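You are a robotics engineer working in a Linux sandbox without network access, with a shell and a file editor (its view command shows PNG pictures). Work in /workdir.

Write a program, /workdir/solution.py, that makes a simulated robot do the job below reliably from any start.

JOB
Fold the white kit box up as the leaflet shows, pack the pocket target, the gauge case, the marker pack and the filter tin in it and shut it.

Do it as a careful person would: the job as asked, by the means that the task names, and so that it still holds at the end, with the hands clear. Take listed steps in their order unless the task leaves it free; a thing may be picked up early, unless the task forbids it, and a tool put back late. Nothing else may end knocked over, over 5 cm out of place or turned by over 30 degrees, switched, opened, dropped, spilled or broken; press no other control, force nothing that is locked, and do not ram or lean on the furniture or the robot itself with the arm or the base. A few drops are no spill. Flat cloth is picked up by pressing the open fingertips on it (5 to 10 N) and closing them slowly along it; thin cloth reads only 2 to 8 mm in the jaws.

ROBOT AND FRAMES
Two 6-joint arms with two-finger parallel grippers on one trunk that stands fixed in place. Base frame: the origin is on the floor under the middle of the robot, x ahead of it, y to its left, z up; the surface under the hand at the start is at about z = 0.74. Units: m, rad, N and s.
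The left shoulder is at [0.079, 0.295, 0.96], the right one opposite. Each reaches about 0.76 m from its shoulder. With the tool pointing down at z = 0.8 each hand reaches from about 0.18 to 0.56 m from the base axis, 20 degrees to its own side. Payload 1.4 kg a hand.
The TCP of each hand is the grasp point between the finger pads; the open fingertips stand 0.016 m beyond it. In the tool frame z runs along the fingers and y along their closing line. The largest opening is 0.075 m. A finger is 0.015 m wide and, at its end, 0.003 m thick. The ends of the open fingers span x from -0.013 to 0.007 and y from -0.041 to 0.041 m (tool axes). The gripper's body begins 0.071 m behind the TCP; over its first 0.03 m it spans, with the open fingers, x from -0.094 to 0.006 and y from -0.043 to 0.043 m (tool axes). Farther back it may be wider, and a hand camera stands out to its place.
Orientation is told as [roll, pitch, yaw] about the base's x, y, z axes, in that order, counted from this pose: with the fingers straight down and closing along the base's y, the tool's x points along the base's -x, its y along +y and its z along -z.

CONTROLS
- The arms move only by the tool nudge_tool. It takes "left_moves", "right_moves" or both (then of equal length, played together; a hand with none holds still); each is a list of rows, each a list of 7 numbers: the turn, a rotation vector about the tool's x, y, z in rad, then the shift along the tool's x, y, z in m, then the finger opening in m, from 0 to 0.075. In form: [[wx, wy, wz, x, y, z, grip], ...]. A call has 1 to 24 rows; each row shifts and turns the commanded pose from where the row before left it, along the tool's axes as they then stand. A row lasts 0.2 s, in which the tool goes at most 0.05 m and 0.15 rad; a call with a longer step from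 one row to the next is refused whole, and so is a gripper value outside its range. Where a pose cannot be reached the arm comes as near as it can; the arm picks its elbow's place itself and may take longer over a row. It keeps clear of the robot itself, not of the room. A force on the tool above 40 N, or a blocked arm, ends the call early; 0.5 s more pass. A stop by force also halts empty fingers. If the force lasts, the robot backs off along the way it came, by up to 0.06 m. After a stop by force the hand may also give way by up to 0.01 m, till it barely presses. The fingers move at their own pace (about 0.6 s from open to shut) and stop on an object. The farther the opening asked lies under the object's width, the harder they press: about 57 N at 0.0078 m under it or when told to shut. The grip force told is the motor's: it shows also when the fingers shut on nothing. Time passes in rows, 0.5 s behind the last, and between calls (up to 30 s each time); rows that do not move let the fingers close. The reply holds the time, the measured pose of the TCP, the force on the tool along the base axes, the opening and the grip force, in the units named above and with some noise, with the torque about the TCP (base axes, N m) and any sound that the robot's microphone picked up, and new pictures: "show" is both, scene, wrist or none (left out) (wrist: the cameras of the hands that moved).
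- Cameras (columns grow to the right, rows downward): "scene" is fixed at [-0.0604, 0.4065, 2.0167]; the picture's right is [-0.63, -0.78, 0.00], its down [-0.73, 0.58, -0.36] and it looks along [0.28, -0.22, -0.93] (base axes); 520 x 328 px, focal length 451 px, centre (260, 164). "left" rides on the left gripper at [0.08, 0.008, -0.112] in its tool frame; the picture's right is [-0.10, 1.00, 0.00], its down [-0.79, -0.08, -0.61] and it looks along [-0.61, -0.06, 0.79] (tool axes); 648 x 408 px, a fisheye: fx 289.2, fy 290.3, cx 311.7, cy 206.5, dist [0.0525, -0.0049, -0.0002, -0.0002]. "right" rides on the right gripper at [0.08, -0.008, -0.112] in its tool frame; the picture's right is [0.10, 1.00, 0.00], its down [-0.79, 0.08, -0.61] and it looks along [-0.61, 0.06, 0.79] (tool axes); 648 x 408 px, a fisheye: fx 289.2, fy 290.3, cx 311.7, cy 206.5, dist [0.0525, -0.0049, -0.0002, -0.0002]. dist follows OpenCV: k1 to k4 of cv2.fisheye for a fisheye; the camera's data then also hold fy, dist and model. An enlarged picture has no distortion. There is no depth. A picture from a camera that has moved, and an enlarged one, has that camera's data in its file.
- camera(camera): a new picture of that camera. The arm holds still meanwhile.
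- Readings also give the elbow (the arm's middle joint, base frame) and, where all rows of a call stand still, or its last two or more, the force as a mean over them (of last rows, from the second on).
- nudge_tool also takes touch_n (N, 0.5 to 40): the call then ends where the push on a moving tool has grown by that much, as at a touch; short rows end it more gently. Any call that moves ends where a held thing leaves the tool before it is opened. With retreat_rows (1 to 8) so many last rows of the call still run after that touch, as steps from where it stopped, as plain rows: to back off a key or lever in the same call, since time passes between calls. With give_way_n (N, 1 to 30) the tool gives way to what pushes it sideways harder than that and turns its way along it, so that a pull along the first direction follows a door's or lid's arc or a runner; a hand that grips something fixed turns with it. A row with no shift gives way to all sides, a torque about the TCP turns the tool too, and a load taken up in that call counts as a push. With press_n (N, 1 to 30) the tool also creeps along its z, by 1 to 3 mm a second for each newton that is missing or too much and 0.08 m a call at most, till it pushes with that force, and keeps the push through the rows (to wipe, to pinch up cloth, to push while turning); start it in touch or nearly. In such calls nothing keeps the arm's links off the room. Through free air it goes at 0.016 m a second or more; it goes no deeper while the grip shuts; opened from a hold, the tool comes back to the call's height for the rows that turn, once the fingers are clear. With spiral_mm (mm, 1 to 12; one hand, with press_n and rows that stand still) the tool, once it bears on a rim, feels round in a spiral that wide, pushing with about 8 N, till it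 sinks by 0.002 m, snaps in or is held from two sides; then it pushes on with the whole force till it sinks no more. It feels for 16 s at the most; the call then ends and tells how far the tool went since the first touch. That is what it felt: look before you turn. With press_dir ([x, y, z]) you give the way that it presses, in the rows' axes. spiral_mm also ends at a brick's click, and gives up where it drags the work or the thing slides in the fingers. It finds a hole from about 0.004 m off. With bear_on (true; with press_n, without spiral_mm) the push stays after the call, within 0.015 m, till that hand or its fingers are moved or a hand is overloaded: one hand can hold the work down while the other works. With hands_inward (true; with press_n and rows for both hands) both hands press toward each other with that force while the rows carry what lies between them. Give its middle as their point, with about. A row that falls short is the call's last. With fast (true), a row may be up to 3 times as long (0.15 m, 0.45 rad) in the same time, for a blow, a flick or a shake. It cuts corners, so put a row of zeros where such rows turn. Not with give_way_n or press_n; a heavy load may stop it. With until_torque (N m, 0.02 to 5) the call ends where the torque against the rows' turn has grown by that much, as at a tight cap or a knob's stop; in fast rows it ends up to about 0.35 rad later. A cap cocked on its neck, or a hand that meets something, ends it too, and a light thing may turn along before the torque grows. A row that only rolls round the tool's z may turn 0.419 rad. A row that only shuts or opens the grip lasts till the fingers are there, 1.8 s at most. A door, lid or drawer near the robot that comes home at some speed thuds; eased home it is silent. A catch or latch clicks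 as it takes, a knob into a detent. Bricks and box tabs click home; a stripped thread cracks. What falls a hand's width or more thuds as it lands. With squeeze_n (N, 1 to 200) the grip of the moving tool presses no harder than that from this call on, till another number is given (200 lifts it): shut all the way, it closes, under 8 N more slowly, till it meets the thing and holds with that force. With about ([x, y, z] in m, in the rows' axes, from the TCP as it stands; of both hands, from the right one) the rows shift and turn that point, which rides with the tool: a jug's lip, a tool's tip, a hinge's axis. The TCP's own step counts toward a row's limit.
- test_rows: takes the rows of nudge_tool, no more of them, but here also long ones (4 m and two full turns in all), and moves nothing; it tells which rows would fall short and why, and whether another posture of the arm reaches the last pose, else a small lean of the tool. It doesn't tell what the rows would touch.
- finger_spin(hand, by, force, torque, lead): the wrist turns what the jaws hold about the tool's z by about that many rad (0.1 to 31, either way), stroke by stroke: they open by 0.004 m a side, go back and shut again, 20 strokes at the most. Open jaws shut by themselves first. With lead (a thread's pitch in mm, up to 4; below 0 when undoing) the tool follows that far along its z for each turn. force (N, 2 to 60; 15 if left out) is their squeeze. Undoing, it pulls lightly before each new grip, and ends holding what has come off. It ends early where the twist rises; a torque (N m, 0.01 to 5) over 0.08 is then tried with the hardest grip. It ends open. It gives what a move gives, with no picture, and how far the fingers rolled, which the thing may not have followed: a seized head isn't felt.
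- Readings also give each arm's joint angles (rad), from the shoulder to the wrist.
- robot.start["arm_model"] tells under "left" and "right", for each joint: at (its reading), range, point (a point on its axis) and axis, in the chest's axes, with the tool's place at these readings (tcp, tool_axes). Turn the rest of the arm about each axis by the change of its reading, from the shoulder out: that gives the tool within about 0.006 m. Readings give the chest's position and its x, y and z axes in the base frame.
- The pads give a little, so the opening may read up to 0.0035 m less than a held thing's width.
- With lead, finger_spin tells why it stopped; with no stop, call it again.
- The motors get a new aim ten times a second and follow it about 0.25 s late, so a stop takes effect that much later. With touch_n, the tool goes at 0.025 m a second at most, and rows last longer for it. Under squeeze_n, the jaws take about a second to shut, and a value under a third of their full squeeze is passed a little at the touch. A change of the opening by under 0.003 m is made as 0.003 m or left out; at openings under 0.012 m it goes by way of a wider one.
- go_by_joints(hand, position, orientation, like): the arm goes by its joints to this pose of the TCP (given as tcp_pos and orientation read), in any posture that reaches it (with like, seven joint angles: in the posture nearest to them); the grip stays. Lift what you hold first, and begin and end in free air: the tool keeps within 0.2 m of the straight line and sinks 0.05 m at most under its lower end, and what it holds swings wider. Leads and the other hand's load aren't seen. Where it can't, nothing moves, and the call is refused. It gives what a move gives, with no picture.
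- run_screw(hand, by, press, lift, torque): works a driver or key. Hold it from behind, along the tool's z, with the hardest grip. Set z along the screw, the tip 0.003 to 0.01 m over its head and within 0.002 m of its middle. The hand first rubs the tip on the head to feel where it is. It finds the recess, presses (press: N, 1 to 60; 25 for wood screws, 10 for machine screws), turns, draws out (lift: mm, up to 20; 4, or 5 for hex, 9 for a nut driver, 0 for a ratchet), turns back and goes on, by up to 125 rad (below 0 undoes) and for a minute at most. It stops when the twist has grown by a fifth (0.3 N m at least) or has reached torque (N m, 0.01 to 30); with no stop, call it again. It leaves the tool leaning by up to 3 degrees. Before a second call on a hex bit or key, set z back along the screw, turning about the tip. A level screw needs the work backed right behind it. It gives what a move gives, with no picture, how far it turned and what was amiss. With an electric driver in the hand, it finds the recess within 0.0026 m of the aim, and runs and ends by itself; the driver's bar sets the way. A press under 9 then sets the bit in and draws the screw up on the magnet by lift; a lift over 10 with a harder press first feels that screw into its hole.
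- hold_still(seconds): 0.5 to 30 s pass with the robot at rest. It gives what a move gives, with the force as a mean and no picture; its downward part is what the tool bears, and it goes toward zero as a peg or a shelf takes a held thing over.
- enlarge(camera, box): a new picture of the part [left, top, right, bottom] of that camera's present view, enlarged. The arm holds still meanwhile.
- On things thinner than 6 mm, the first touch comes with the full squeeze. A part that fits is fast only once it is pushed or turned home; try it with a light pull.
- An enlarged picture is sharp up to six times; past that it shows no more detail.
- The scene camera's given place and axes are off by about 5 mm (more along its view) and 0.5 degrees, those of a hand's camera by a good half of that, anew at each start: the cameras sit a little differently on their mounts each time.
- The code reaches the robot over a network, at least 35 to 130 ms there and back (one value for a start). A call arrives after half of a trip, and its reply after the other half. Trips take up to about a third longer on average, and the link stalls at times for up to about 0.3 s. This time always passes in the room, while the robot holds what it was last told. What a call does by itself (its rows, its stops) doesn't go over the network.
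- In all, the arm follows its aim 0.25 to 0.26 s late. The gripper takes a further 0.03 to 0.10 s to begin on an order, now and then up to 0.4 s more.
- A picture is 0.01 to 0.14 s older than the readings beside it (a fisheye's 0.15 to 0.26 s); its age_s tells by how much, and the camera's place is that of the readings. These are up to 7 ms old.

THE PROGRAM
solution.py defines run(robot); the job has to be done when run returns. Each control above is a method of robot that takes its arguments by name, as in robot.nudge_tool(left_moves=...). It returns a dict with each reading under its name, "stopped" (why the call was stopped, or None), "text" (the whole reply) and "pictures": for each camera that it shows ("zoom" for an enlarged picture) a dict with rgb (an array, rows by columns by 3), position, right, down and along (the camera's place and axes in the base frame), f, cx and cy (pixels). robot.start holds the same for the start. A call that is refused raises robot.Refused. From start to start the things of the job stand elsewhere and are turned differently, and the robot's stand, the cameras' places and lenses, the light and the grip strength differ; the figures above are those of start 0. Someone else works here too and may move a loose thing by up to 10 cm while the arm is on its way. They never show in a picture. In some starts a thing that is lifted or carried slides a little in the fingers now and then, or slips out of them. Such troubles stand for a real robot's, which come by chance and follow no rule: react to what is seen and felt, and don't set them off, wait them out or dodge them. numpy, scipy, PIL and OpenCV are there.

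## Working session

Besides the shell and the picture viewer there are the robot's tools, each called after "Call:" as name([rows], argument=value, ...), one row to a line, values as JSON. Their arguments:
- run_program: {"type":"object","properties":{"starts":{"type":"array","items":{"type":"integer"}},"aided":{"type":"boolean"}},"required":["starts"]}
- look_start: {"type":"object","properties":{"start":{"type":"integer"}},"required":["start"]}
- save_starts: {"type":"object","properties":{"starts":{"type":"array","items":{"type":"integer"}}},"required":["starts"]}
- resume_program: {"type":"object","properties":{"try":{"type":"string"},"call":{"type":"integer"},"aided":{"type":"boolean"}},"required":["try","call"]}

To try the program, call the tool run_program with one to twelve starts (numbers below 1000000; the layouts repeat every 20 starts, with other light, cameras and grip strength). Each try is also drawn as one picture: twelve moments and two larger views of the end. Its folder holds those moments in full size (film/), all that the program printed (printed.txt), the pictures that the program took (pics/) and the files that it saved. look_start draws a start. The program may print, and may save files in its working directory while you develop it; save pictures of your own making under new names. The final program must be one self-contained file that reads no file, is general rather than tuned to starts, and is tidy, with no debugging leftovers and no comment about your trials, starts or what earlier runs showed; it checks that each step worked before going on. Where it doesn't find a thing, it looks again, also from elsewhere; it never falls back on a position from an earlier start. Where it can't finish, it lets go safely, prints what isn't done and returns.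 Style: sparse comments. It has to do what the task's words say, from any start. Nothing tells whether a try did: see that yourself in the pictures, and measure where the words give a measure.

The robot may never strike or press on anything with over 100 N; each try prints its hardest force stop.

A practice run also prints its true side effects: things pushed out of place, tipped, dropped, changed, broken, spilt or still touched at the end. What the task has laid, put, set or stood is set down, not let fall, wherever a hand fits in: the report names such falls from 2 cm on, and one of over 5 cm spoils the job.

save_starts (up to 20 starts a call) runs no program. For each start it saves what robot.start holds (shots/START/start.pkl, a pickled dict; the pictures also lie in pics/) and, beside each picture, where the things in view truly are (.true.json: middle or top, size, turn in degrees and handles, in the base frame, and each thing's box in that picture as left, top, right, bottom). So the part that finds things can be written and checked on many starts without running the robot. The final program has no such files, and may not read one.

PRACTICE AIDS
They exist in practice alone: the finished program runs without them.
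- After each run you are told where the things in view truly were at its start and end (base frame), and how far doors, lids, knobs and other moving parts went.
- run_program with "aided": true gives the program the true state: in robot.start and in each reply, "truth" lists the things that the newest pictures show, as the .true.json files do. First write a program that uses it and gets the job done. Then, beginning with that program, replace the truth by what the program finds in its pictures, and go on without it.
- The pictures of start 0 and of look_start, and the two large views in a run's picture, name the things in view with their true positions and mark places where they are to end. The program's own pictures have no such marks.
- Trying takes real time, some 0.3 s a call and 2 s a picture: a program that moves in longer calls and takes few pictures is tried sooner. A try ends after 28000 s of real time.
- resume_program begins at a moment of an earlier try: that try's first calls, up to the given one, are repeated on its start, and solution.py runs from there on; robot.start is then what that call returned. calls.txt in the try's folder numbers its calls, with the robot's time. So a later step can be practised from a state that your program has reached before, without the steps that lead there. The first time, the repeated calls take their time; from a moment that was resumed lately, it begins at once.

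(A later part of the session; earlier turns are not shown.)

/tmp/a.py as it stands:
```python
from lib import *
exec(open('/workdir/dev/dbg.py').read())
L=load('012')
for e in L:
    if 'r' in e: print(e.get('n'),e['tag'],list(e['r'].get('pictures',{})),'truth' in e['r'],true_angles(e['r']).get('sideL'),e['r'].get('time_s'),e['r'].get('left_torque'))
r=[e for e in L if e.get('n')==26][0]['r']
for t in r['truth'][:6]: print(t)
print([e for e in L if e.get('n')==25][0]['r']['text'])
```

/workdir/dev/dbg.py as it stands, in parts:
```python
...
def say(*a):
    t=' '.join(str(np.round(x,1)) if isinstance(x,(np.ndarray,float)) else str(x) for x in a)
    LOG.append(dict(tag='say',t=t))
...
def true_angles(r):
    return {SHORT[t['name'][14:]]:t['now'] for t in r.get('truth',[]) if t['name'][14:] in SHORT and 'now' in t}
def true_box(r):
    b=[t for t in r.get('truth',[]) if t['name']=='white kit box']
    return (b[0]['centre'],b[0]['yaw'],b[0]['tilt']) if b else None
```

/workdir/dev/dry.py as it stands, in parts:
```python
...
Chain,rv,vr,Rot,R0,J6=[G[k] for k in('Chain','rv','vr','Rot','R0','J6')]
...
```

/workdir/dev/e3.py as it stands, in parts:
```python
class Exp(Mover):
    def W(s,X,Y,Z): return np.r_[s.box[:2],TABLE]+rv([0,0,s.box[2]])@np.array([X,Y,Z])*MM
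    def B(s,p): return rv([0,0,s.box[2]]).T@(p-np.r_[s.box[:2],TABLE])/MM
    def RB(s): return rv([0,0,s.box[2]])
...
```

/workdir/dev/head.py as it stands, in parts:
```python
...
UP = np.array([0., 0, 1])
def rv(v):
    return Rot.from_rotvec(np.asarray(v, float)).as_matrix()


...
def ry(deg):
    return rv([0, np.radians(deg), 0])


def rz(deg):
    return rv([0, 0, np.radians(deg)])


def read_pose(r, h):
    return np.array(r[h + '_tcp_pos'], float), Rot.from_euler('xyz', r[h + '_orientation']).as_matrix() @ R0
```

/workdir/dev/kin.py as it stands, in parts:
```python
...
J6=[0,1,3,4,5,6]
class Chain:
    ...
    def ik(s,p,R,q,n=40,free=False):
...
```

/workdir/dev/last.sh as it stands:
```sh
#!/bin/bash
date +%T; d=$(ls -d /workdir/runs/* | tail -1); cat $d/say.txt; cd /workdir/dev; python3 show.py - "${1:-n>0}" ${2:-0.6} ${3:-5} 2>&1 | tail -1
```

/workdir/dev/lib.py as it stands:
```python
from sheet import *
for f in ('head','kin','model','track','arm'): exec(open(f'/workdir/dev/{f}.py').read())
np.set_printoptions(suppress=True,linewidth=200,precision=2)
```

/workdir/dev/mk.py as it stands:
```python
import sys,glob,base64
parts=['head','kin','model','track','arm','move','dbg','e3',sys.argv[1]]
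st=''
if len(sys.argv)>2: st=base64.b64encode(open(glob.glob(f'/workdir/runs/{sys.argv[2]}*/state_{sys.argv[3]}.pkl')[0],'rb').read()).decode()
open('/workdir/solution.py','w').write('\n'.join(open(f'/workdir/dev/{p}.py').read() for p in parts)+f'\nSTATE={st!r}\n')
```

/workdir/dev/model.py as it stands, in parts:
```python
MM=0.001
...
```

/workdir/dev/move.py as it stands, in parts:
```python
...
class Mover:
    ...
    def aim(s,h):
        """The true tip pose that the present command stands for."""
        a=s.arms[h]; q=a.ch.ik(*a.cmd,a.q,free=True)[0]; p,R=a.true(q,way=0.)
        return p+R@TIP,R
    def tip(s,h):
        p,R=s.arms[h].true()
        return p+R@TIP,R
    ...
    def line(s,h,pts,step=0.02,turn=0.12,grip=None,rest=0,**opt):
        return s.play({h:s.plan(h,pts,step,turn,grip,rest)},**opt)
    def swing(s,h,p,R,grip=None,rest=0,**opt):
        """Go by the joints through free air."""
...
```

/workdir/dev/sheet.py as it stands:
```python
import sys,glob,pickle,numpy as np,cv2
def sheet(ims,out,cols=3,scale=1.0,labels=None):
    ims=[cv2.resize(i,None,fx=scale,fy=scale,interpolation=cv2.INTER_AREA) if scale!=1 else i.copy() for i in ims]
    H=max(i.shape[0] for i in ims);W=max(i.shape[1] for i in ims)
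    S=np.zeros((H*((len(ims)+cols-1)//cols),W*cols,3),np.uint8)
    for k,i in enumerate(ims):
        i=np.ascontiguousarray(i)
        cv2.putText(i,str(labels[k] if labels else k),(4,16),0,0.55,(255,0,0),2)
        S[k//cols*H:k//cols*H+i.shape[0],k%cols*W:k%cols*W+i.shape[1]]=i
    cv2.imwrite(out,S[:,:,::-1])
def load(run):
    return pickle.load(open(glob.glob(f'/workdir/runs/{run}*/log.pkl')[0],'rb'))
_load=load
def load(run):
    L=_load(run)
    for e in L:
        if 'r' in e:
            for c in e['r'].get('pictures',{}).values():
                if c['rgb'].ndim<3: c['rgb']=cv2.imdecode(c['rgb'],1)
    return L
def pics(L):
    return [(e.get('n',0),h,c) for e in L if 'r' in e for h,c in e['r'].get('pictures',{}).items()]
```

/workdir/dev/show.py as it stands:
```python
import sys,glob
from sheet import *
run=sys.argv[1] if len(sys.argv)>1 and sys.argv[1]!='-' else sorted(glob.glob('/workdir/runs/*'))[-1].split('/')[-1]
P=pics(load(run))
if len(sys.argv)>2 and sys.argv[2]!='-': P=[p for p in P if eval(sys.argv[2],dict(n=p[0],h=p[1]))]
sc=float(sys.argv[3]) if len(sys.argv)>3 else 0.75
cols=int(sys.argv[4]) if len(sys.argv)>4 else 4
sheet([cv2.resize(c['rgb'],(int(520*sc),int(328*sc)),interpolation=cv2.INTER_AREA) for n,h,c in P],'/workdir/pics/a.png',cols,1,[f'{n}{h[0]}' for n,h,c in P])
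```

View /workdir/pics/a.png

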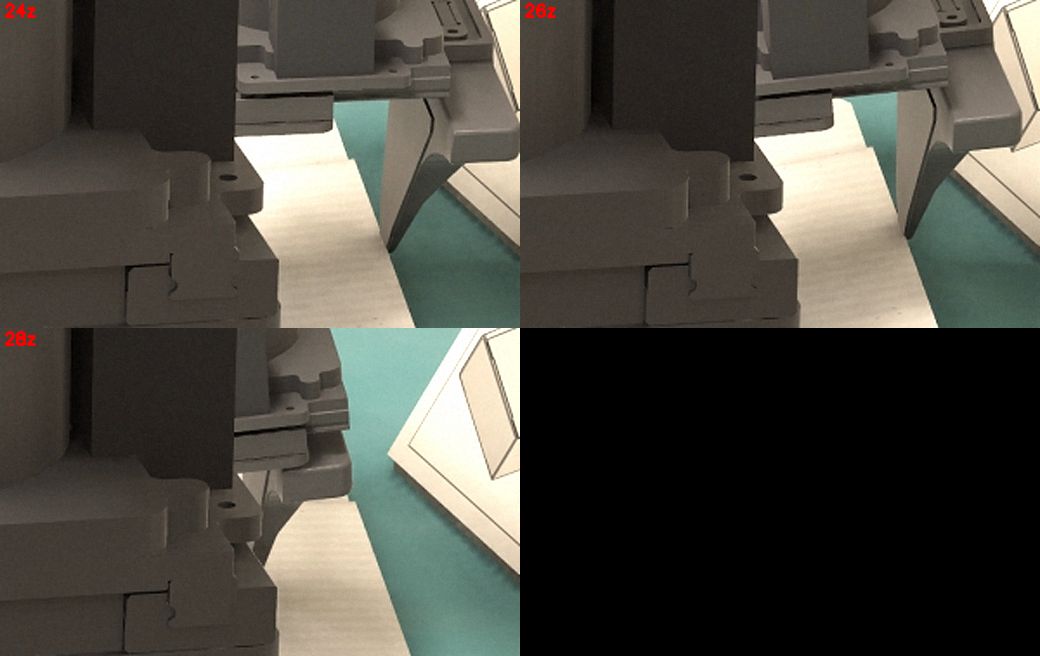

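```bash
cd /workdir/dev; cat > /workdir/dev/py <<'E'
#!/bin/bash
cd /workdir/dev; PYTHONPATH=/workdir/dev:$PYTHONPATH exec python3 "$@"
E
chmod +x py; ./py /tmp/a.py
```

```text
None start [] True None 53.1 [0.03, -0.04, 0.01]
18 nudge_tool [] True 0.0 57.4 [0.0, 0.01, -0.01]
19 nudge_tool [] True 0.0 60.6 [0.05, 0.03, 0.06]
20 nudge_tool [] True 0.0 61.9 [0.04, 0.04, 0.04]
21 nudge_tool ['left'] True 0.0 63.9 [-0.25, -0.13, 0.01]
22 nudge_tool [] True 0.1 65.6 [-0.12, 0.38, 0.05]
23 nudge_tool [] True 6.2 67.1 [-0.1, 1.0, 0.15]
24 enlarge ['zoom'] True 6.2 None None
25 nudge_tool [] True 11.4 69.1 [-0.09, 1.12, 0.06]
26 enlarge ['zoom'] True 11.4 None None
27 nudge_tool [] True 0.1 73.2 [-0.11, 0.49, 0.03]
28 enlarge ['zoom'] True 0.1 None None
29 nudge_tool [] True 0.1 74.8 [-0.19, 0.28, -0.11]
30 enlarge ['zoom'] True 0.1 None None
31 nudge_tool [] True 0.1 76.4 [-0.28, 0.34, -0.13]
32 enlarge ['zoom'] True 0.1 None None
33 nudge_tool [] True 0.1 78.0 [0.05, 0.02, 0.03]
34 enlarge ['zoom'] True 0.1 None None
35 nudge_tool [] True 0.1 81.6 [0.04, 0.0, 0.0]
36 enlarge ['zoom'] True 0.1 None None
37 nudge_tool [] True 0.1 85.1 [0.04, 0.03, 0.01]
38 enlarge ['zoom'] True 0.1 None None
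39 nudge_tool [] True 0.1 86.6 [0.09, -0.03, 0.02]
40 nudge_tool [] True 0.1 88.5 [0.0, -0.09, 0.01]
41 enlarge ['zoom'] True 0.1 None None
{'name': 'white kit box', 'centre': [0.352, 0.171, 0.741], 'size': [0.183, 0.173, 0.003], 'yaw': 173.0, 'tilt': 0, 'foot_top_z': [0.74, 0.743]}
{'name': 'pocket target', 'centre': [0.293, -0.234, 0.752], 'size': [0.044, 0.058, 0.016], 'yaw': -90.0, 'tilt': 0, 'foot_top_z': [0.744, 0.76]}
{'name': 'white kit box inside', 'top': [0.352, 0.169, 0.743], 'size': [0.156, 0.136], 'yaw': 173.0}
{'name': 'gauge case', 'centre': [0.293, -0.31, 0.754], 'size': [0.042, 0.062, 0.02], 'yaw': -90.0, 'tilt': 0, 'foot_top_z': [0.744, 0.764]}
{'name': 'marker pack', 'centre': [0.397, -0.234, 0.753], 'size': [0.044, 0.044, 0.018], 'yaw': -90.0, 'tilt': 0, 'foot_top_z': [0.744, 0.762]}
{'name': 'filter tin', 'centre': [0.397, -0.31, 0.753], 'size': [0.045, 0.045, 0.019], 'yaw': -90.0, 'tilt': 0, 'foot_top_z': [0.744, 0.763]}
time_s: 69.1
left_tcp_pos: [0.4598, 0.1689, 0.7619]
left_orientation: [0.096, 0.068, -1.709]
left_contact_force: [-2.7, 0.0, 25.8]
left_torque: [-0.09, 1.12, 0.06]
left_opening: 0.0645
left_grasp_force: 14.0
left_joint angles: [0.454, 0.794, 0.0, 1.639, 0.637, 1.665, -1.262]
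left_elbow: [0.2471, 0.209, 1.1449]
right_tcp_pos: [0.1598, -0.5817, 1.0044]
right_orientation: [-0.063, -0.019, 0.026]
right_contact_force: [-0.3, 1.2, -1.2]
right_torque: [0.0, 0.03, -0.03]
right_opening: 0.0
right_grasp_force: 36.0
right_joint angles: [-1.093, 0.108, 0.0, 1.613, 1.354, 1.581, -1.117]
right_elbow: [0.0819, -0.3431, 1.222]
left joints allow a turn about the tool's z of: [0.698, -3.491]
chest position: [-0.0005, -0.0001, 0.96]
chest axes: [[1.0, 0.0, 0.0004], [0.0, 1.0, 0.0002], [-0.0004, -0.0002, 1.0]]
```

```bash
cd /workdir/dev; cat > xl.py <<'E'
def holdR(s,h,p,tilt,spin):
    d=p-s.arms[h].ch.pt[0]
    return rz(np.degrees(np.arctan2(d[1],d[0])))@ry(-tilt)@rz(spin)@R0
def scoopR(s,u,cam,beta):
    """tool leaning outward (along u) by beta, fingers closing in the plane of u; returns R and the unit vector from the middle to the outer finger"""
    u=np.array([*u,0.]); cam=np.array([*cam,0.]); f=np.radians(beta)
    w=u*np.cos(f)-UP*np.sin(f); z=-u*np.sin(f)-UP*np.cos(f)
    return s.RB()@np.array([cam,np.cross(z,cam),z]).T,w
def ang(s): return ' '.join(f'{k}={v:.1f}' for k,v in true_angles(s.last).items() if abs(v)>.4)
def bx(s):
    b=true_box(s.last); return '' if b is None else f'box {np.round(s.B(np.array(b[0])))} {b[1]} {b[2]}'
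def stf(s,h,tag='',w=None):
    t,R=s.tip(h); c,Rc=s.aim(h); a=s.arms[h]; o=np.zeros(3)
    if w is not None: o=R[:,1]*np.sign((s.RB()@w)@R[:,1])*a.opening/2
    say(tag,'tip',s.B(t+o),'aim',np.round(s.B(c+o)),'F',np.round(s.RB().T@a.force),ang(s),(s.last['stopped'] or '')[:60])
E
cat > x5.py <<'E'
def main(s):
    s.swing('left',np.r_[.35,.36,.88],R0,grip=.04)
    p=s.W(10,40,3); R=holdR(s,'right',p,40,-60)
    s.swing('right',p+UP*.06,R,grip=0)
    s.line('right',[(p-UP*.035,R)],step=.01); stf(s,'right')
    for beta in (0,10,25,45):
        say('beta',beta)
        R,w=scoopR(s,(0,-1),(-1,0),beta); op=50
        P=lambda Y,Z:(s.W(*(np.array([110,Y,Z])-w*op/2)),R,op*MM)
        s.swing('left',*P(-160,30)[:2],grip=op*MM)
        s.line('left',[P(-156,-15)],step=.01); stf(s,'left','down',w)
        s.line('left',[P(-118,-15)],step=.005,rest=1,show='wrist'); stf(s,'left','in',w)
        for Z in (-5,2,6,10,14,18,22,26,30):
            s.line('left',[P(-120+max(Z,0)*.3,Z)],step=.002); stf(s,'left',Z,w)
            if Z>10 and not ang(s): break
        s.line('left',[P(-165,40)]); stf(s,'left','off',w); say(bx(s))
E
sed -i "s/'e3',sys.argv\[1\]/'e3','xl',sys.argv[1]/" mk.py; python3 mk.py x5 007 cal; python3 dry.py 12
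```

```text
Traceback (most recent call last):
  File "/workdir/solution.py", line 427, in run
    main(s)
    ~~~~^^^
  File "/workdir/solution.py", line 456, in main
    s.swing('left',*P(-160,30)[:2],grip=op*MM)
    ~~~~~~~^^^^^^^^^^^^^^^^^^^^^^^^^^^^^^^^^^^
  File "/workdir/solution.py", line 331, in swing
    if e>0.002: raise Fault(f'the {h} hand cannot reach {np.round(p,3)} ({e:.3f})')
                ^^^^^^^^^^^^^^^^^^^^^^^^^^^^^^^^^^^^^^^^^^^^^^^^^^^^^^^^^^^^^^^^^^^
<run_path>.Fault: the left hand cannot reach [0.257 0.314 0.77 ] (0.164)
```

```bash
cd /workdir/dev; sed -i 's/scoopR(s,(0,-1),(-1,0),beta)/scoopR(s,(0,-1),(1,0),beta)/' x5.py; python3 mk.py x5 007 cal; python3 dry.py 12
```

```text
dry ok
```

Call:
resume_program(try="007_start12", call=17, aided=true)

```text
start 12: the program ran to its end; ended at 121 s after 40 calls; force stops 0; side effects: kit box is still touched; picture: runs/013_start12/film.png
truly, at the start (base frame, m): white kit box middle [0.35, 0.171, 0.741], turned 173.0 degrees; pocket target middle [0.293, -0.234, 0.752], turned -90.0 degrees; white kit box inside top [0.35, 0.169, 0.743], turned 173.0 degrees; gauge case middle [0.293, -0.31, 0.754], turned -90.0 degrees; marker pack middle [0.397, -0.234, 0.753], turned -90.0 degrees; filter tin middle [0.397, -0.31, 0.753], turned -90.0 degrees; white kit box right back ear middle [0.222, 0.075, 0.741], turned to 0.0 degrees (shut 90.0, open 0.0); white kit box back wall middle [0.337, 0.061, 0.741], turned to -0.0 degrees (shut 90.0, open 0.0); white kit box right lid wing middle [0.219, -0.035, 0.741], turned to 0.0 degrees (shut 90.0, open 0.0); white kit box lid middle [0.325, -0.044, 0.741], turned to 0.0 degrees (shut 90.0, open 0.0); kit goods tray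 middle [0.345, -0.272, 0.746], turned -90.0 degrees; white kit box lid flap middle [0.313, -0.144, 0.741], turned to 0.0 degrees (shut 90.0, open 0.0); white kit box right side middle [0.235, 0.184, 0.741], turned to 0.0 degrees (shut 90.0, open 0.0); white kit box left back ear middle [0.452, 0.048, 0.741], turned to 0.0 degrees (shut 90.0, open 0.0); white kit box left lid wing middle [0.429, -0.06, 0.741], turned to 0.0 degrees (shut 90.0, open 0.0); white kit box left side middle [0.465, 0.157, 0.741], turned to 0.0 degrees (shut 90.0, open 0.0)
truly, at the end (base frame, m): white kit box middle [0.354, 0.179, 0.741], turned 173.0 degrees; pocket target middle [0.293, -0.234, 0.752], turned -90.0 degrees; white kit box inside top [0.354, 0.178, 0.743], turned 173.0 degrees; gauge case middle [0.293, -0.31, 0.754], turned -90.0 degrees; marker pack middle [0.397, -0.234, 0.753], turned -90.0 degrees; filter tin middle [0.397, -0.31, 0.753], turned -90.0 degrees; white kit box back wall middle [0.341, 0.069, 0.741], turned to 0.0 degrees (shut 90.0, open 0.0); white kit box right front ear middle [0.253, 0.305, 0.742], turned to -0.0 degrees (shut 90.0, open 0.0); white kit box right side middle [0.239, 0.193, 0.742], turned to 0.0 degrees (shut 90.0, open 0.0); white kit box inner wall middle [0.374, 0.343, 0.742], turned to -0.0 degrees (shut 90.0, open 0.0); white kit box left side middle [0.469, 0.166, 0.742], turned to 0.1 degrees (shut 90.0, open 0.0); white kit box right back ear middle [0.227, 0.083, 0.742], turned to 0.2 degrees (shut 90.0, open 0.0); white kit box wall top middle [0.37, 0.317, 0.742], turned to -0.0 degrees (shut 90.0, open 0.0); white kit box left back ear middle [0.456, 0.056, 0.742], turned to 0.1 degrees (shut 90.0, open 0.0); white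 kit box front wall middle [0.367, 0.289, 0.742], turned to 0.1 degrees (shut 90.0, open 0.0); white kit box lid middle [0.329, -0.035, 0.742], turned to -0.0 degrees (shut 90.0, open 0.0)
truly, parts that move: white kit box right back ear turns from 90 (shut) to 0 (open) degrees: 0 at the start, 0 to 0.2 on the way, 0.2 at the end; white kit box back wall turns from 90 (shut) to 0 (open) degrees: -0 at the start, -0 to -0 on the way, 0 at the end; white kit box right lid wing turns from 90 (shut) to 0 (open) degrees: 0 at the start, 0 to 0 on the way, 0 at the end; white kit box lid turns from 90 (shut) to 0 (open) degrees: 0 at the start, 0 to 0 on the way, -0 at the end; white kit box lid flap turns from 90 (shut) to 0 (open) degrees: 0 at the start, 0 to 0 on the way, 0 at the end; white kit box right side turns from 90 (shut) to 0 (open) degrees: 0 at the start, 0 to 0.1 on the way, 0 at the end; white kit box left back ear turns from 90 (shut) to 0 (open) degrees: 0 at the start, 0 to 0.1 on the way, 0.1 at the end; white kit box left lid wing turns from 90 (shut) to 0 (open) degrees: 0 at the start, 0 to 0 on the way, 0 at the end
```

```bash
cd /workdir/dev; ./last.sh "n>0" 1 2
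```

```text
00:33:44
 tip [ 0.9 25.7  4.5] aim [ 10.  40. -32.] F [ 3.  8. 13.]  
beta 0
down tip [ 108.1 -159.7    1.8] aim [ 110. -156.  -15.] F [ 1. -3. 25.]  
in tip [ 107.8 -158.6    2.9] aim [ 108. -158.    3.] F [ 1. -6. 23.]  
-5 tip [ 107.7 -158.6    2.9] aim [ 110. -120.   -4.] F [ 1. -5. 23.]  
2 tip [ 107.7 -158.7    3.4] aim [ 110. -119.    3.] F [-1. -4. 14.]  
6 tip [ 107.5 -158.7    3.9] aim [ 110. -118.    7.] F [-1. -5.  8.]  
10 tip [ 107.5 -158.6    4.3] aim [ 110. -117.   11.] F [-2. -5.  5.]  
14 tip [ 109.6 -149.9    3.8] aim [ 110. -116.   14.] F [-1. -1. -1.]  
off tip [ 111.7 -194.9   28.6] aim [ 110. -165.   41.] F [ 1. -0. -1.]  
box [ -2. -12.   1.] 173.0 0
beta 10
down tip [ 107.4 -189.5   -1. ] aim [ 110. -156.  -15.] F [ 1.  1. 27.]  
in tip [ 109.  -188.1   -1.3] aim [ 109. -188.   -1.] F [-1. -4. 26.]  
-5 tip [ 108.7 -188.4   -1.2] aim [ 110. -120.   -3.] F [-0. -4. 25.]  
2 tip [ 107.1 -189.    -0.7] aim [ 110. -120.    4.] F [-2. -5. 18.]  
6 tip [ 107.1 -188.8   -0.7] aim [ 110. -119.    8.] F [-1. -5. 14.]  
10 tip [ 107.  -188.7   -0.5] aim [ 110. -118.   12.] F [-0. -5. 10.]  
14 tip [ 107.8 -184.9   -0.2] aim [ 110. -116.   16.] F [-2. -6.  4.]  
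off tip [ 112.9 -212.    18.8] aim [ 110. -165.   40.] F [-0.  0. -1.]  
box [ -3. -13.   1.] 173.0 0
beta 25
down tip [ 107.  -206.4   -0.5] aim [ 110. -156.  -15.] F [ 0. -4. 30.]  
in tip [ 110.4 -202.6   -3. ] aim [ 111. -119.  -12.] F [  0. -11.  33.]  
-5 tip [ 108.9 -204.    -0.7] aim [ 111. -121.   -2.] F [ -1. -10.  25.]  
2 tip [ 108.8 -203.8   -0.4] aim [ 111. -121.    5.] F [  0. -10.  18.]  
6 tip [ 108.2 -204.    -0. ] aim [ 111. -120.    9.] F [  2. -11.  15.]  
10 tip [ 107.5 -204.3    0.8] aim [ 110. -119.   13.] F [  2. -10.  12.]  
14 tip [ 105.9 -197.4    1.1] aim [ 110. -117.   17.] F [ 1. -7.  7.]  
off tip [ 109.9 -213.    22.9] aim [ 110. -165.   41.] F [ 2.  1. -0.]  
box [ -3. -14.   1.] 173.0 0
beta 45
down tip [ 110.3 -204.     1. ] aim [ 111. -156.  -15.] F [-1. -5. 17.]  
in tip [ 111.5 -201.1    0.4] aim [ 111. -119.  -13.] F [  1. -19.  28.]  
-5 tip [ 111.6 -201.2    0.9] aim [ 111. -121.   -3.] F [  1. -17.  22.]  
2 tip [ 112.2 -200.9    1.6] aim [ 111. -121.    4.] F [  1. -16.  19.]  
6 tip [ 112.2 -200.2    1.9] aim [ 111. -120.    8.] F [  1. -16.  16.]  
10 tip [ 112.2 -200.1    2.1] aim [ 111. -119.   12.] F [  2. -15.  15.]  
14 tip [ 108.4 -190.7    2.2] aim [ 110. -117.   16.] F [  1. -11.  10.]  
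off tip [ 109.  -210.7   22.2] aim [ 110. -165.   40.] F [ 1.  3. -0.]  
box [ -3. -14.   1.] 173.0 0
```

```bash
cd /workdir/dev; cat > txt.py <<'E'
from lib import *
import sys
L=load(sys.argv[1] if sys.argv[1]!='-' else sorted(glob.glob('/workdir/runs/*'))[-1].split('/')[-1])
keys=('time_s','left_','right_','chest','left joints','right joints','truth','pic')
for e in L:
    if 'r' in e and e.get('n') and (len(sys.argv)<3 or eval(sys.argv[2],dict(n=e['n']))):
        t=[l for l in e['r']['text'].split('\n') if not l.startswith(keys)]
        if t: print(e['n'],' | '.join(t)[:400])
E
./py txt.py - "n<34"
```

```text
23 left hand out of reach, approached as far as the arm can: row 3 (row 3: the arm would meet the robot's body; short by 0.005 m and 0.0 rad)
32 left hand out of reach, approached as far as the arm can: row 5 (row 5: the arm would meet the robot's body; short by 0.005 m and 0.0 rad)
```

View /workdir/runs/013_start12/film.png

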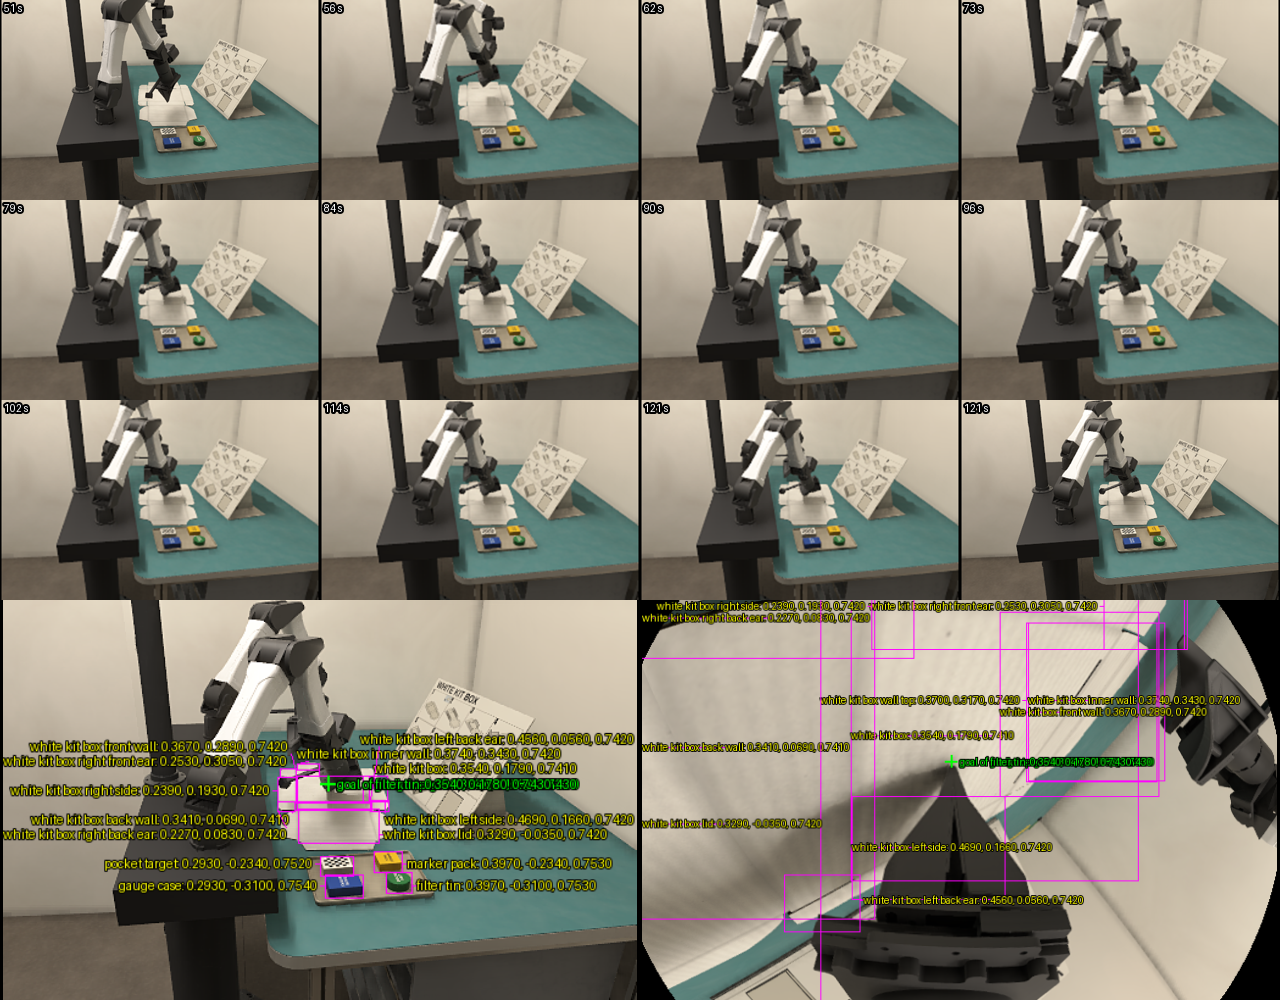

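```bash
cd /workdir/dev; cat > x5.py <<'E'
def main(s):
    s.swing('left',np.r_[.42,.36,.88],R0,grip=.04)
    p=s.W(10,40,3); R=holdR(s,'right',p,40,-60)
    s.swing('right',p+UP*.06,R,grip=0)
    s.line('right',[(p-UP*.035,R)],step=.01); stf(s,'right')
    for beta in (0,10,25,45):
        say('beta',beta)
        E=s.B(np.array(true_box(s.last)[0])); 
        R,w=scoopR(s,(0,-1),(1,0),beta); op=50
        P=lambda Y,Z:(s.W(*(np.array([-110+E[0],Y+E[1],Z])-w*op/2)),R,op*MM)
        s.swing('left',*P(-160,30)[:2],grip=op*MM)
        s.line('left',[P(-152,-8)],step=.01); stf(s,'left','down',w)
        s.line('left',[P(-118,-8)],step=.005,rest=1,show='wrist'); stf(s,'left','in',w)
        for Z in (-2,2,6,10,14,18,22,26,30):
            s.line('left',[P(-120+max(Z,0)*.3,Z)],step=.002); stf(s,'left',Z,w)
            if Z>10 and not ang(s): break
        s.line('left',[P(-165,40)]); stf(s,'left','off',w); say(bx(s))
E
python3 mk.py x5 007 cal; python3 dry.py 12
```

```text
Traceback (most recent call last):
  File "/workdir/solution.py", line 427, in run
    main(s)
    ~~~~^^^
  File "/workdir/solution.py", line 454, in main
    E=s.B(np.array(true_box(s.last)[0]));
                   ~~~~~~~~~~~~~~~~^^^
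TypeError: 'NoneType' object is not subscriptable
```

Call:
resume_program(try="007_start12", call=17, aided=true)

```text
start 12: the program ran to its end; ended at 108 s after 38 calls; force stops 0; side effects: kit box is still touched; picture: runs/014_start12/film.png
truly, at the start (base frame, m): white kit box middle [0.35, 0.171, 0.741], turned 173.0 degrees; pocket target middle [0.293, -0.234, 0.752], turned -90.0 degrees; white kit box inside top [0.35, 0.169, 0.743], turned 173.0 degrees; gauge case middle [0.293, -0.31, 0.754], turned -90.0 degrees; marker pack middle [0.397, -0.234, 0.753], turned -90.0 degrees; filter tin middle [0.397, -0.31, 0.753], turned -90.0 degrees; white kit box right back ear middle [0.222, 0.075, 0.741], turned to 0.0 degrees (shut 90.0, open 0.0); white kit box back wall middle [0.337, 0.061, 0.741], turned to -0.0 degrees (shut 90.0, open 0.0); white kit box right lid wing middle [0.219, -0.035, 0.741], turned to 0.0 degrees (shut 90.0, open 0.0); white kit box lid middle [0.325, -0.044, 0.741], turned to 0.0 degrees (shut 90.0, open 0.0); kit goods tray middle [0.345, -0.272, 0.746], turned -90.0 degrees; white kit box lid flap middle [0.313, -0.144, 0.741], turned to 0.0 degrees (shut 90.0, open 0.0); white kit box right side middle [0.235, 0.184, 0.741], turned to 0.0 degrees (shut 90.0, open 0.0); white kit box left back ear middle [0.452, 0.048, 0.741], turned to 0.0 degrees (shut 90.0, open 0.0); white kit box left lid wing middle [0.429, -0.06, 0.741], turned to 0.0 degrees (shut 90.0, open 0.0); white kit box left side middle [0.465, 0.157, 0.741], turned to 0.0 degrees (shut 90.0, open 0.0)
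truly, at the end (base frame, m): white kit box middle [0.354, 0.178, 0.741], turned 173.0 degrees; pocket target middle [0.293, -0.234, 0.752], turned -90.0 degrees; white kit box inside top [0.353, 0.177, 0.743], turned 173.0 degrees; gauge case middle [0.293, -0.31, 0.754], turned -90.0 degrees; marker pack middle [0.397, -0.234, 0.753], turned -90.0 degrees; filter tin middle [0.397, -0.31, 0.753], turned -90.0 degrees; white kit box back wall middle [0.34, 0.069, 0.741], turned to 0.0 degrees (shut 90.0, open 0.0); white kit box left front ear middle [0.482, 0.276, 0.744], turned to 4.4 degrees (shut 90.0, open 0.0); white kit box right side middle [0.239, 0.193, 0.742], turned to 0.1 degrees (shut 90.0, open 0.0); white kit box left side middle [0.468, 0.164, 0.742], turned to 0.5 degrees (shut 90.0, open 0.0); white kit box inner wall middle [0.374, 0.342, 0.742], turned to 0.0 degrees (shut 90.0, open 0.0); white kit box right back ear middle [0.226, 0.083, 0.742], turned to 0.2 degrees (shut 90.0, open 0.0); white kit box wall top middle [0.37, 0.316, 0.742], turned to 0.0 degrees (shut 90.0, open 0.0); white kit box front wall middle [0.367, 0.288, 0.742], turned to 0.1 degrees (shut 90.0, open 0.0); white kit box left back ear middle [0.455, 0.055, 0.742], turned to 0.1 degrees (shut 90.0, open 0.0); white kit box lid middle [0.327, -0.036, 0.742], turned to -0.0 degrees (shut 90.0, open 0.0)
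truly, parts that move: white kit box right back ear turns from 90 (shut) to 0 (open) degrees: 0 at the start, 0 to 0.2 on the way, 0.2 at the end; white kit box back wall turns from 90 (shut) to 0 (open) degrees: -0 at the start, -0 to -0 on the way, 0 at the end; white kit box right lid wing turns from 90 (shut) to 0 (open) degrees: 0 at the start, 0 to 0 on the way, 0 at the end; white kit box lid turns from 90 (shut) to 0 (open) degrees: 0 at the start, 0 to 0 on the way, -0 at the end; white kit box lid flap turns from 90 (shut) to 0 (open) degrees: 0 at the start, 0 to 0 on the way, 0 at the end; white kit box right side turns from 90 (shut) to 0 (open) degrees: 0 at the start, 0 to 0.1 on the way, 0.1 at the end; white kit box left back ear turns from 90 (shut) to 0 (open) degrees: 0 at the start, 0 to 0.1 on the way, 0.1 at the end; white kit box left lid wing turns from 90 (shut) to 0 (open) degrees: 0 at the start, 0 to 0 on the way, 0 at the end
```

```bash
cd /workdir/dev; ./last.sh "n>0" 1 2; ./py txt.py -
```

```text
00:35:46
 tip [-1.1 25.5  4.9] aim [ 10.  40. -32.] F [ 3.  8. 13.]  
beta 0
down tip [-115.  -168.4   13.6] aim [-113. -162.   -8.] F [5. 0. 6.]  
in tip [-116.6 -132.9    4.1] aim [-113. -128.   -8.] F [ 0. -1.  2.]  
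-2 tip [-116.1 -133.5    4.1] aim [-113. -130.   -2.] F [ 1. -0.  1.]  
2 tip [-115.9 -133.2    4.2] aim [-113. -130.    2.] F [1. 0. 1.]  
6 tip [-114.6 -132.7    4.8] aim [-113. -129.    6.] F [ 1. -1.  0.]  
10 tip [-112.2 -132.3    5.9] aim [-113. -127.   10.] F [ 1.  0. -2.]  
14 tip [-110.3 -131.     6.4] aim [-113. -126.   14.] F [ 1. -0. -0.]  
off tip [-109.9 -173.7   29.9] aim [-113. -175.   40.] F [-2.  0. -2.]  
box [ -2. -12.   1.] 173.0 0
beta 10
down tip [-114.7 -167.7    7.2] aim [-112. -164.   -8.] F [ 2. -1.  3.]  
in tip [-114.  -147.8    1.5] aim [-112. -130.   -8.] F [-0. -4.  5.]  
-2 tip [-113.8 -148.     1.7] aim [-112. -132.   -2.] F [-1. -4.  0.]  
2 tip [-113.6 -148.1    1.9] aim [-112. -131.    2.] F [-1. -4. -0.]  
6 tip [-113.4 -148.     2.1] aim [-112. -130.    7.] F [-3. -5. -0.]  
10 tip [-113.1 -147.7    2.5] aim [-112. -129.   11.] F [-3. -3. -1.] fearL=0.7 
14 tip [-112.8 -147.5    5.1] aim [-112. -128.   15.] F [-1. -4. -1.] fearL=3.0 
18 tip [-112.9 -147.1    9.4] aim [-112. -126.   19.] F [-1. -4. -2.] fearL=7.2 
22 tip [-112.9 -146.5   13.1] aim [-112. -125.   23.] F [-1. -5. -1.] fearL=10.9 
26 tip [-112.7 -145.3   17.9] aim [-112. -124.   27.] F [ 3. -3. -0.] fearL=15.8 
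30 tip [-112.8 -144.1   21.9] aim [-112. -123.   31.] F [ 2. -4.  0.] fearL=19.7 
off tip [-112.4 -177.8   37.9] aim [-112. -177.   41.] F [ 2.  1. -1.] fearL=3.3 
box [ -2. -13.   1.] 173.0 0
beta 25
down tip [-115.4 -169.3    1.4] aim [-113. -165.   -8.] F [-0.  0.  1.] fearL=3.3 
in tip [-117.2 -155.5    1. ] aim [-112. -131.   -7.] F [-2. -6.  4.] fearL=3.3 
-2 tip [-117.5 -148.4    1.5] aim [-112. -133.   -1.] F [-2. -3.  0.] fearL=2.8 
2 tip [-117.4 -148.4    1.6] aim [-112. -132.    3.] F [-2. -3. -0.] fearL=2.8 
6 tip [-117.6 -148.4    2. ] aim [-112. -131.    7.] F [-5. -4. -2.] fearL=2.8 
10 tip [-117.6 -148.2    2.3] aim [-112. -130.   11.] F [-4. -4. -0.] fearL=3.1 
14 tip [-117.4 -147.8    5.6] aim [-112. -129.   15.] F [-3. -4. -1.] fearL=6.1 
18 tip [-117.5 -147.4    9.3] aim [-112. -128.   19.] F [-2. -3. -0.] fearL=9.8 
22 tip [-117.3 -146.2   13.7] aim [-112. -126.   23.] F [-4. -5. -1.] fearL=14.0 
26 tip [-117.5 -145.7   17. ] aim [-112. -125.   27.] F [-3. -4. -1.] fearL=17.3 
30 tip [-117.4 -144.7   21.2] aim [-112. -124.   31.] F [-2. -4. -1.] fearL=21.1 
off tip [-114.7 -180.4   46.9] aim [-112. -178.   41.] F [5. 0. 0.] fearL=4.4 sideL=0.5 
box [ -3. -13.   1.] 173.0 0
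beta 45
Traceback (most recent call last):
  File "solution.py", line 427, in run
    main(s)
    ~~~~^^^
  File "solution.py", line 457, in main
    s.swing('left',*P(-160,30)[:2],grip=op*MM)
    ~~~~~~~^^^^^^^^^^^^^^^^^^^^^^^^^^^^^^^^^^^
  File "solution.py", line 331, in swing
    if e>0.002: raise Fault(f'the {h} hand cannot reach {np.round(p,3)} ({e:.3f})')
                ^^^^^^^^^^^^^^^^^^^^^^^^^^^^^^^^^^^^^^^^^^^^^^^^^^^^^^^^^^^^^^^^^^^
<run_path>.Fault: the left hand cannot reach [0.481 0.305 0.788] (0.011)
```

```bash
cd /workdir/dev; cat > t7.py <<'E'
from lib import *
import sys
L=load(sys.argv[1])
st=L[0]['r']; ch={h:Chain(st,h) for h in('left','right')}
cmd={h:read_pose(st,h) for h in ch}; qc={h:np.array(st[h+'_joint angles'])[J6] for h in ch}; qm=dict(qc)
D={h:[] for h in ch}
for e in L[1:]:
    if e['tag']!='nudge_tool': continue
    r=e['r']
    if 'out of reach' in r['text'] or r['stopped']: print('stop',e['n']); break
    for h in ch:
        rows=e['k'].get(h+'_moves')
        if not rows: continue
        qs=[qc[h]]
        for row in rows:
            p,R=cmd[h]; cmd[h]=(p+R@row[3:6],R@rv(row[:3])); qs.append(ch[h].ik(*cmd[h],qs[-1])[0])
        q=ch[h].ik(*read_pose(r,h),np.array(r[h+'_joint angles'])[J6])[0]
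        D[h].append((qs[-1],q,qs[-1]-qc[h],len(rows)))
        print(h[0],e['n'],len(rows),'move',np.round((qs[-1]-qc[h])*1000).astype(int),'err',np.round((q-qs[-1])*1000,1), np.round(qs[-1],1))
        qc[h]=qs[-1]
E
./py t7.py 006 | head -70
```

```text
(no output)
```

```bash
cd /workdir/dev; cat > /tmp/a.py <<'E'
from lib import *
L=load('006')
print([ (e['tag']) for e in L][:20]); print(L[1].keys())
E
./py /tmp/a.py; ./py t7.py 007 | head -60
```

```text
['start', 'go', 'go', 'zoom', 'zoom', 'zoom', 'zoom', 'zoom', 'zoom', 'zoom', 'zoom', 'go', 'go', 'go', 'go', 'go', 'go', 'go', 'go', 'go']
dict_keys(['tag', 'r', 'h', 'cmd'])
r 1 6 move [-632  -21  111  -78   11 -632] err [ 3.7 10.3 -7.7 12.3  6.1  8.8] [-0.4  0.1  1.7  1.3  1.6 -0.4]
l 2 6 move [-465   35  245 -264   14 -785] err [  3.2 -12.1  -9.6   9.6  -6.9   9.9] [ 0.3  0.4  1.8  1.   1.6 -0. ]
l 3 11 move [  105  -188   575  -369    32 -1229] err [ 0.2 13.7 -7.2  9.  -7.1  6.1] [ 0.4  0.2  2.4  0.6  1.6 -1.2]
l 4 5 move [  35  177 -189 -333   44  139] err [-2.7 -8.4  5.9 10.6 -6.1 -6.3] [ 0.5  0.4  2.2  0.3  1.6 -1.1]
l 5 22 move [-273 -216  156  435  305 2544] err [  0.5  15.8  -7.4  -9.4 -13.2 -11.8] [0.2 0.1 2.3 0.7 2.  1.5]
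l 6 8 move [-401  331 -249 -246 -760 -572] err [  6.1 -13.4  10.7   9.3  12.    9.2] [-0.2  0.5  2.1  0.5  1.2  0.9]
l 7 15 move [ 808 -292  281 -380  410 -904] err [ -3.4  17.3 -10.3  14.6  -7.8   7.2] [ 0.6  0.2  2.4  0.1  1.6 -0. ]
l 8 7 move [-413  311 -443  520  286  128] err [  2.6 -14.7   7.3  -7.9  -7.3  -8.7] [0.2 0.5 1.9 0.6 1.9 0.1]
l 9 5 move [   4 -143 -157  284   -8  -10] err [ 1.8 20.5  3.7 -6.7  0.6  1.9] [0.2 0.4 1.7 0.9 1.9 0.1]
l 10 6 move [-590 -194  -27  382 -269 -521] err [  7.3  14.3  12.8 -12.7  14.3   9.7] [-0.4  0.2  1.7  1.3  1.6 -0.4]
r 11 16 move [1276  704 -728   24    0  400] err [ -0.4 -27.3  34.9 -17.5  -5.1  -6.9] [ 0.9  0.8  1.   1.3  1.6 -0. ]
r 12 10 move [  68 -102  441 -376  -41 1279] err [-4.5 16.5  0.6  4.5  8.9 -3. ] [0.9 0.7 1.5 0.9 1.5 1.3]
r 13 5 move [-282 -147  299 -501  -33 -176] err [  3.1  19.9 -13.4  16.3   9.9   5.7] [0.7 0.6 1.8 0.4 1.5 1.1]
r 14 23 move [  375   286  -614   689  -315 -2576] err [ -4.  -17.8  15.3 -13.6  11.3   6.1] [ 1.   0.9  1.1  1.1  1.2 -1.5]
r 15 8 move [  71  120  -51 -267  745  445] err [ -5.9 -16.6  12.7   8.3 -11.   -7.8] [ 1.1  1.   1.1  0.8  1.9 -1. ]
r 16 13 move [-362 -791 1213 -758 -396 1011] err [ 4.2 11.5 -9.5 18.7 10.6 -7.4] [ 0.7  0.2  2.3  0.1  1.5 -0. ]
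r 17 4 move [   3 -163 -178  362    9  -11] err [ 2.  11.2  5.7 -5.3  2.  -0.3] [ 0.8  0.   2.1  0.4  1.5 -0. ]
r 18 9 move [-909   10 -305  799   18 -162] err [ 3.2 -0.2 11.9 -9.2  2.5  4.9] [-0.2  0.1  1.8  1.2  1.6 -0.2]
l 19 8 move [ 687  338  174 -517   -8  558] err [ -0.6 -13.7  -7.   11.9   0.6  -5.1] [0.3 0.5 1.9 0.8 1.6 0.1]
l 20 5 move [   1  108   50 -158    0    1] err [ -0.1 -13.8  -3.6   8.7   0.6  -4.5] [0.3 0.6 1.9 0.6 1.6 0.1]
l 21 3 move [ 0  5  1 -7  0  0] err [ -0.6 -13.2  -4.2   8.6   0.6  -5. ] [0.3 0.6 1.9 0.6 1.6 0.1]
l 22 3 move [ 0  5  1 -7  0  0] err [ -1.2 -12.   -7.5  12.7   0.3  -5.6] [0.3 0.6 1.9 0.6 1.6 0.1]
l 23 3 move [ 0  5  1 -7  0  0] err [ -1.2 -10.   -9.   10.4   0.6  -3.6] [0.3 0.6 2.  0.6 1.6 0.1]
l 24 3 move [ 0  5  1 -7  0  0] err [ -0.8 -12.3  -6.    9.6   0.6  -5.2] [0.3 0.6 2.  0.6 1.6 0.1]
l 25 3 move [ 0  5  1 -7  0  0] err [ -0.3 -10.   -6.6  10.2   2.3  -2.8] [0.3 0.6 2.  0.6 1.6 0.1]
l 26 3 move [ 0  5  1 -7  0  0] err [ -1.5 -11.3  -5.9   8.6   0.6  -3.9] [0.3 0.6 2.  0.6 1.6 0.1]
l 27 3 move [ 0  5  1 -7  0  0] err [ -0.8 -10.9  -9.4  13.9   2.3  -3.3] [0.3 0.6 2.  0.6 1.6 0.1]
l 28 3 move [ 0  5  1 -6  0  0] err [ -0.  -16.  -10.6  20.2   2.3  -4.5] [0.3 0.6 2.  0.6 1.6 0.1]
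l 29 3 move [ 0  5  1 -6  0  0] err [ -1.2 -21.1 -11.6  26.3   2.3  -3.7] [0.3 0.7 2.  0.6 1.6 0.1]
l 30 3 move [ 0  5  1 -6  0  0] err [ -1.  -26.3 -12.6  32.5   2.3  -3.5] [0.3 0.7 2.  0.5 1.6 0.1]
l 31 3 move [ 0  6  1 -6  0  0] err [ -0.2 -31.6 -13.2  38.5   2.3  -4.6] [0.3 0.7 2.  0.5 1.6 0.1]
l 32 3 move [ 0  6  1 -6  0  0] err [ -1.  -37.1 -13.7  44.4   2.3  -3.5] [0.3 0.7 2.  0.5 1.6 0.1]
l 33 3 move [ 0  6  1 -6  0  0] err [ -0.3 -43.  -13.2  50.    2.3  -2.8] [0.3 0.7 2.  0.5 1.6 0.1]
l 34 3 move [ 0  6  1 -6  0  0] err [  0.8 -48.7 -13.9  56.2   2.3  -3.7] [0.3 0.7 2.  0.5 1.6 0.1]
l 35 3 move [ 0  6  1 -6  0  0] err [  0.7 -54.1 -14.4  62.2   2.3  -3.7] [0.3 0.7 2.  0.5 1.6 0.1]
l 36 3 move [  0 -17  -2  19   0   0] err [ -0.3 -37.7 -12.5  44.    2.3  -2.7] [0.3 0.7 2.  0.5 1.6 0.1]
l 37 3 move [  0 -14  -2  16   0   0] err [ -0.2 -24.1 -11.   28.8   2.3  -2.7] [0.3 0.7 2.  0.5 1.6 0.1]
l 38 3 move [  0 -14  -2  16   0   0] err [  0.1 -11.3  -7.6  12.6   2.3  -2.4] [0.3 0.6 2.  0.6 1.6 0.1]
l 39 3 move [  0 -13  -3  16   0   0] err [-0.1  2.8 -6.5 -0.6  2.  -2.6] [0.3 0.6 2.  0.6 1.6 0.1]
l 40 3 move [  0 -13  -3  16   0   0] err [ -0.1  15.   -3.9 -13.6   1.8  -2.5] [0.3 0.6 1.9 0.6 1.6 0.1]
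l 41 3 move [  -1 -118  -53  171    0   -1] err [  0.8  15.1  12.3 -15.    0.9  -3.7] [0.3 0.5 1.9 0.8 1.6 0.1]
l 42 5 move [-549 -124  196  -68    7 -549] err [ 3.2 15.2 -5.8  4.1  2.9  9.8] [-0.3  0.4  2.1  0.7  1.6 -0.4]
l 43 5 move [   0  123   53 -176    0    0] err [  4.4  -6.3 -11.   11.6   4.5   6.7] [-0.3  0.5  2.1  0.5  1.6 -0.4]
l 44 3 move [ 0  6  2 -7  0  0] err [  2.6  -5.2 -12.   14.    3.4   6.9] [-0.3  0.5  2.1  0.5  1.6 -0.4]
l 45 3 move [ 0  6  1 -7  0  0] err [ 3.7 -7.5 -9.2 13.7  3.4  8. ] [-0.3  0.5  2.1  0.5  1.6 -0.4]
l 46 3 move [ 0  6  1 -7  0  0] err [ 3.6 -7.4 -8.7 13.9  3.9  5.9] [-0.3  0.5  2.1  0.5  1.6 -0.4]
l 47 3 move [ 0  6  1 -7  0  0] err [ 4.7 -8.2 -9.4 12.   4.5  7. ] [-0.3  0.5  2.2  0.5  1.6 -0.4]
l 48 3 move [ 0  6  1 -7  0  0] err [  4.3  -8.3 -10.7  13.3   4.5   6.5] [-0.3  0.5  2.2  0.5  1.6 -0.4]
l 49 3 move [ 0  6  1 -7  0  0] err [  2.1  -7.  -11.9  14.    2.7   4.4] [-0.3  0.5  2.2  0.5  1.6 -0.4]
l 50 3 move [ 0  6  1 -7  0  0] err [  3.6  -8.1 -12.6  15.1   4.5   7.9] [-0.3  0.5  2.2  0.5  1.6 -0.4]
l 51 3 move [ 0  6  1 -7  0  0] err [  5.   -9.  -10.4  16.1   4.3   7.3] [-0.3  0.5  2.2  0.5  1.6 -0.4]
l 52 3 move [ 0  6  1 -7  0  0] err [  4.3 -15.1 -11.2  22.9   4.4   6.6] [-0.3  0.6  2.2  0.5  1.6 -0.4]
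l 53 3 move [ 0  6  1 -7  0  0] err [  3.6 -21.  -12.3  29.9   4.4   5.9] [-0.3  0.6  2.2  0.5  1.6 -0.4]
l 54 3 move [ 0  6  1 -7  0  0] err [  3.6 -27.  -13.2  36.8   4.4   5.9] [-0.3  0.6  2.2  0.4  1.6 -0.4]
l 55 3 move [ 0  6  1 -7  0  0] err [  4.9 -33.  -14.   43.7   4.3   7.2] [-0.3  0.6  2.2  0.4  1.6 -0.4]
l 56 3 move [ 0  6  1 -7  0  0] err [  5.  -38.9 -15.2  50.7   4.3   7.3] [-0.3  0.6  2.2  0.4  1.6 -0.4]
l 57 3 move [ 0  6  1 -7  0  0] err [  5.5 -45.4 -15.1  57.2   4.3   7.8] [-0.3  0.6  2.2  0.4  1.6 -0.4]
l 58 3 move [ 0  6  1 -7  0  0] err [  5.5 -51.5 -15.8  64.    4.3   7.8] [-0.3  0.6  2.2  0.4  1.6 -0.4]
l 59 3 move [  0 -19  -2  21   0   0] err [  5.1 -33.4 -13.4  43.5   4.3   7.4] [-0.3  0.6  2.2  0.4  1.6 -0.4]
l 60 3 move [  0 -16  -2  18   0   0] err [  5.5 -17.9 -11.6  26.2   4.3   7.9] [-0.3  0.6  2.2  0.5  1.6 -0.4]
```

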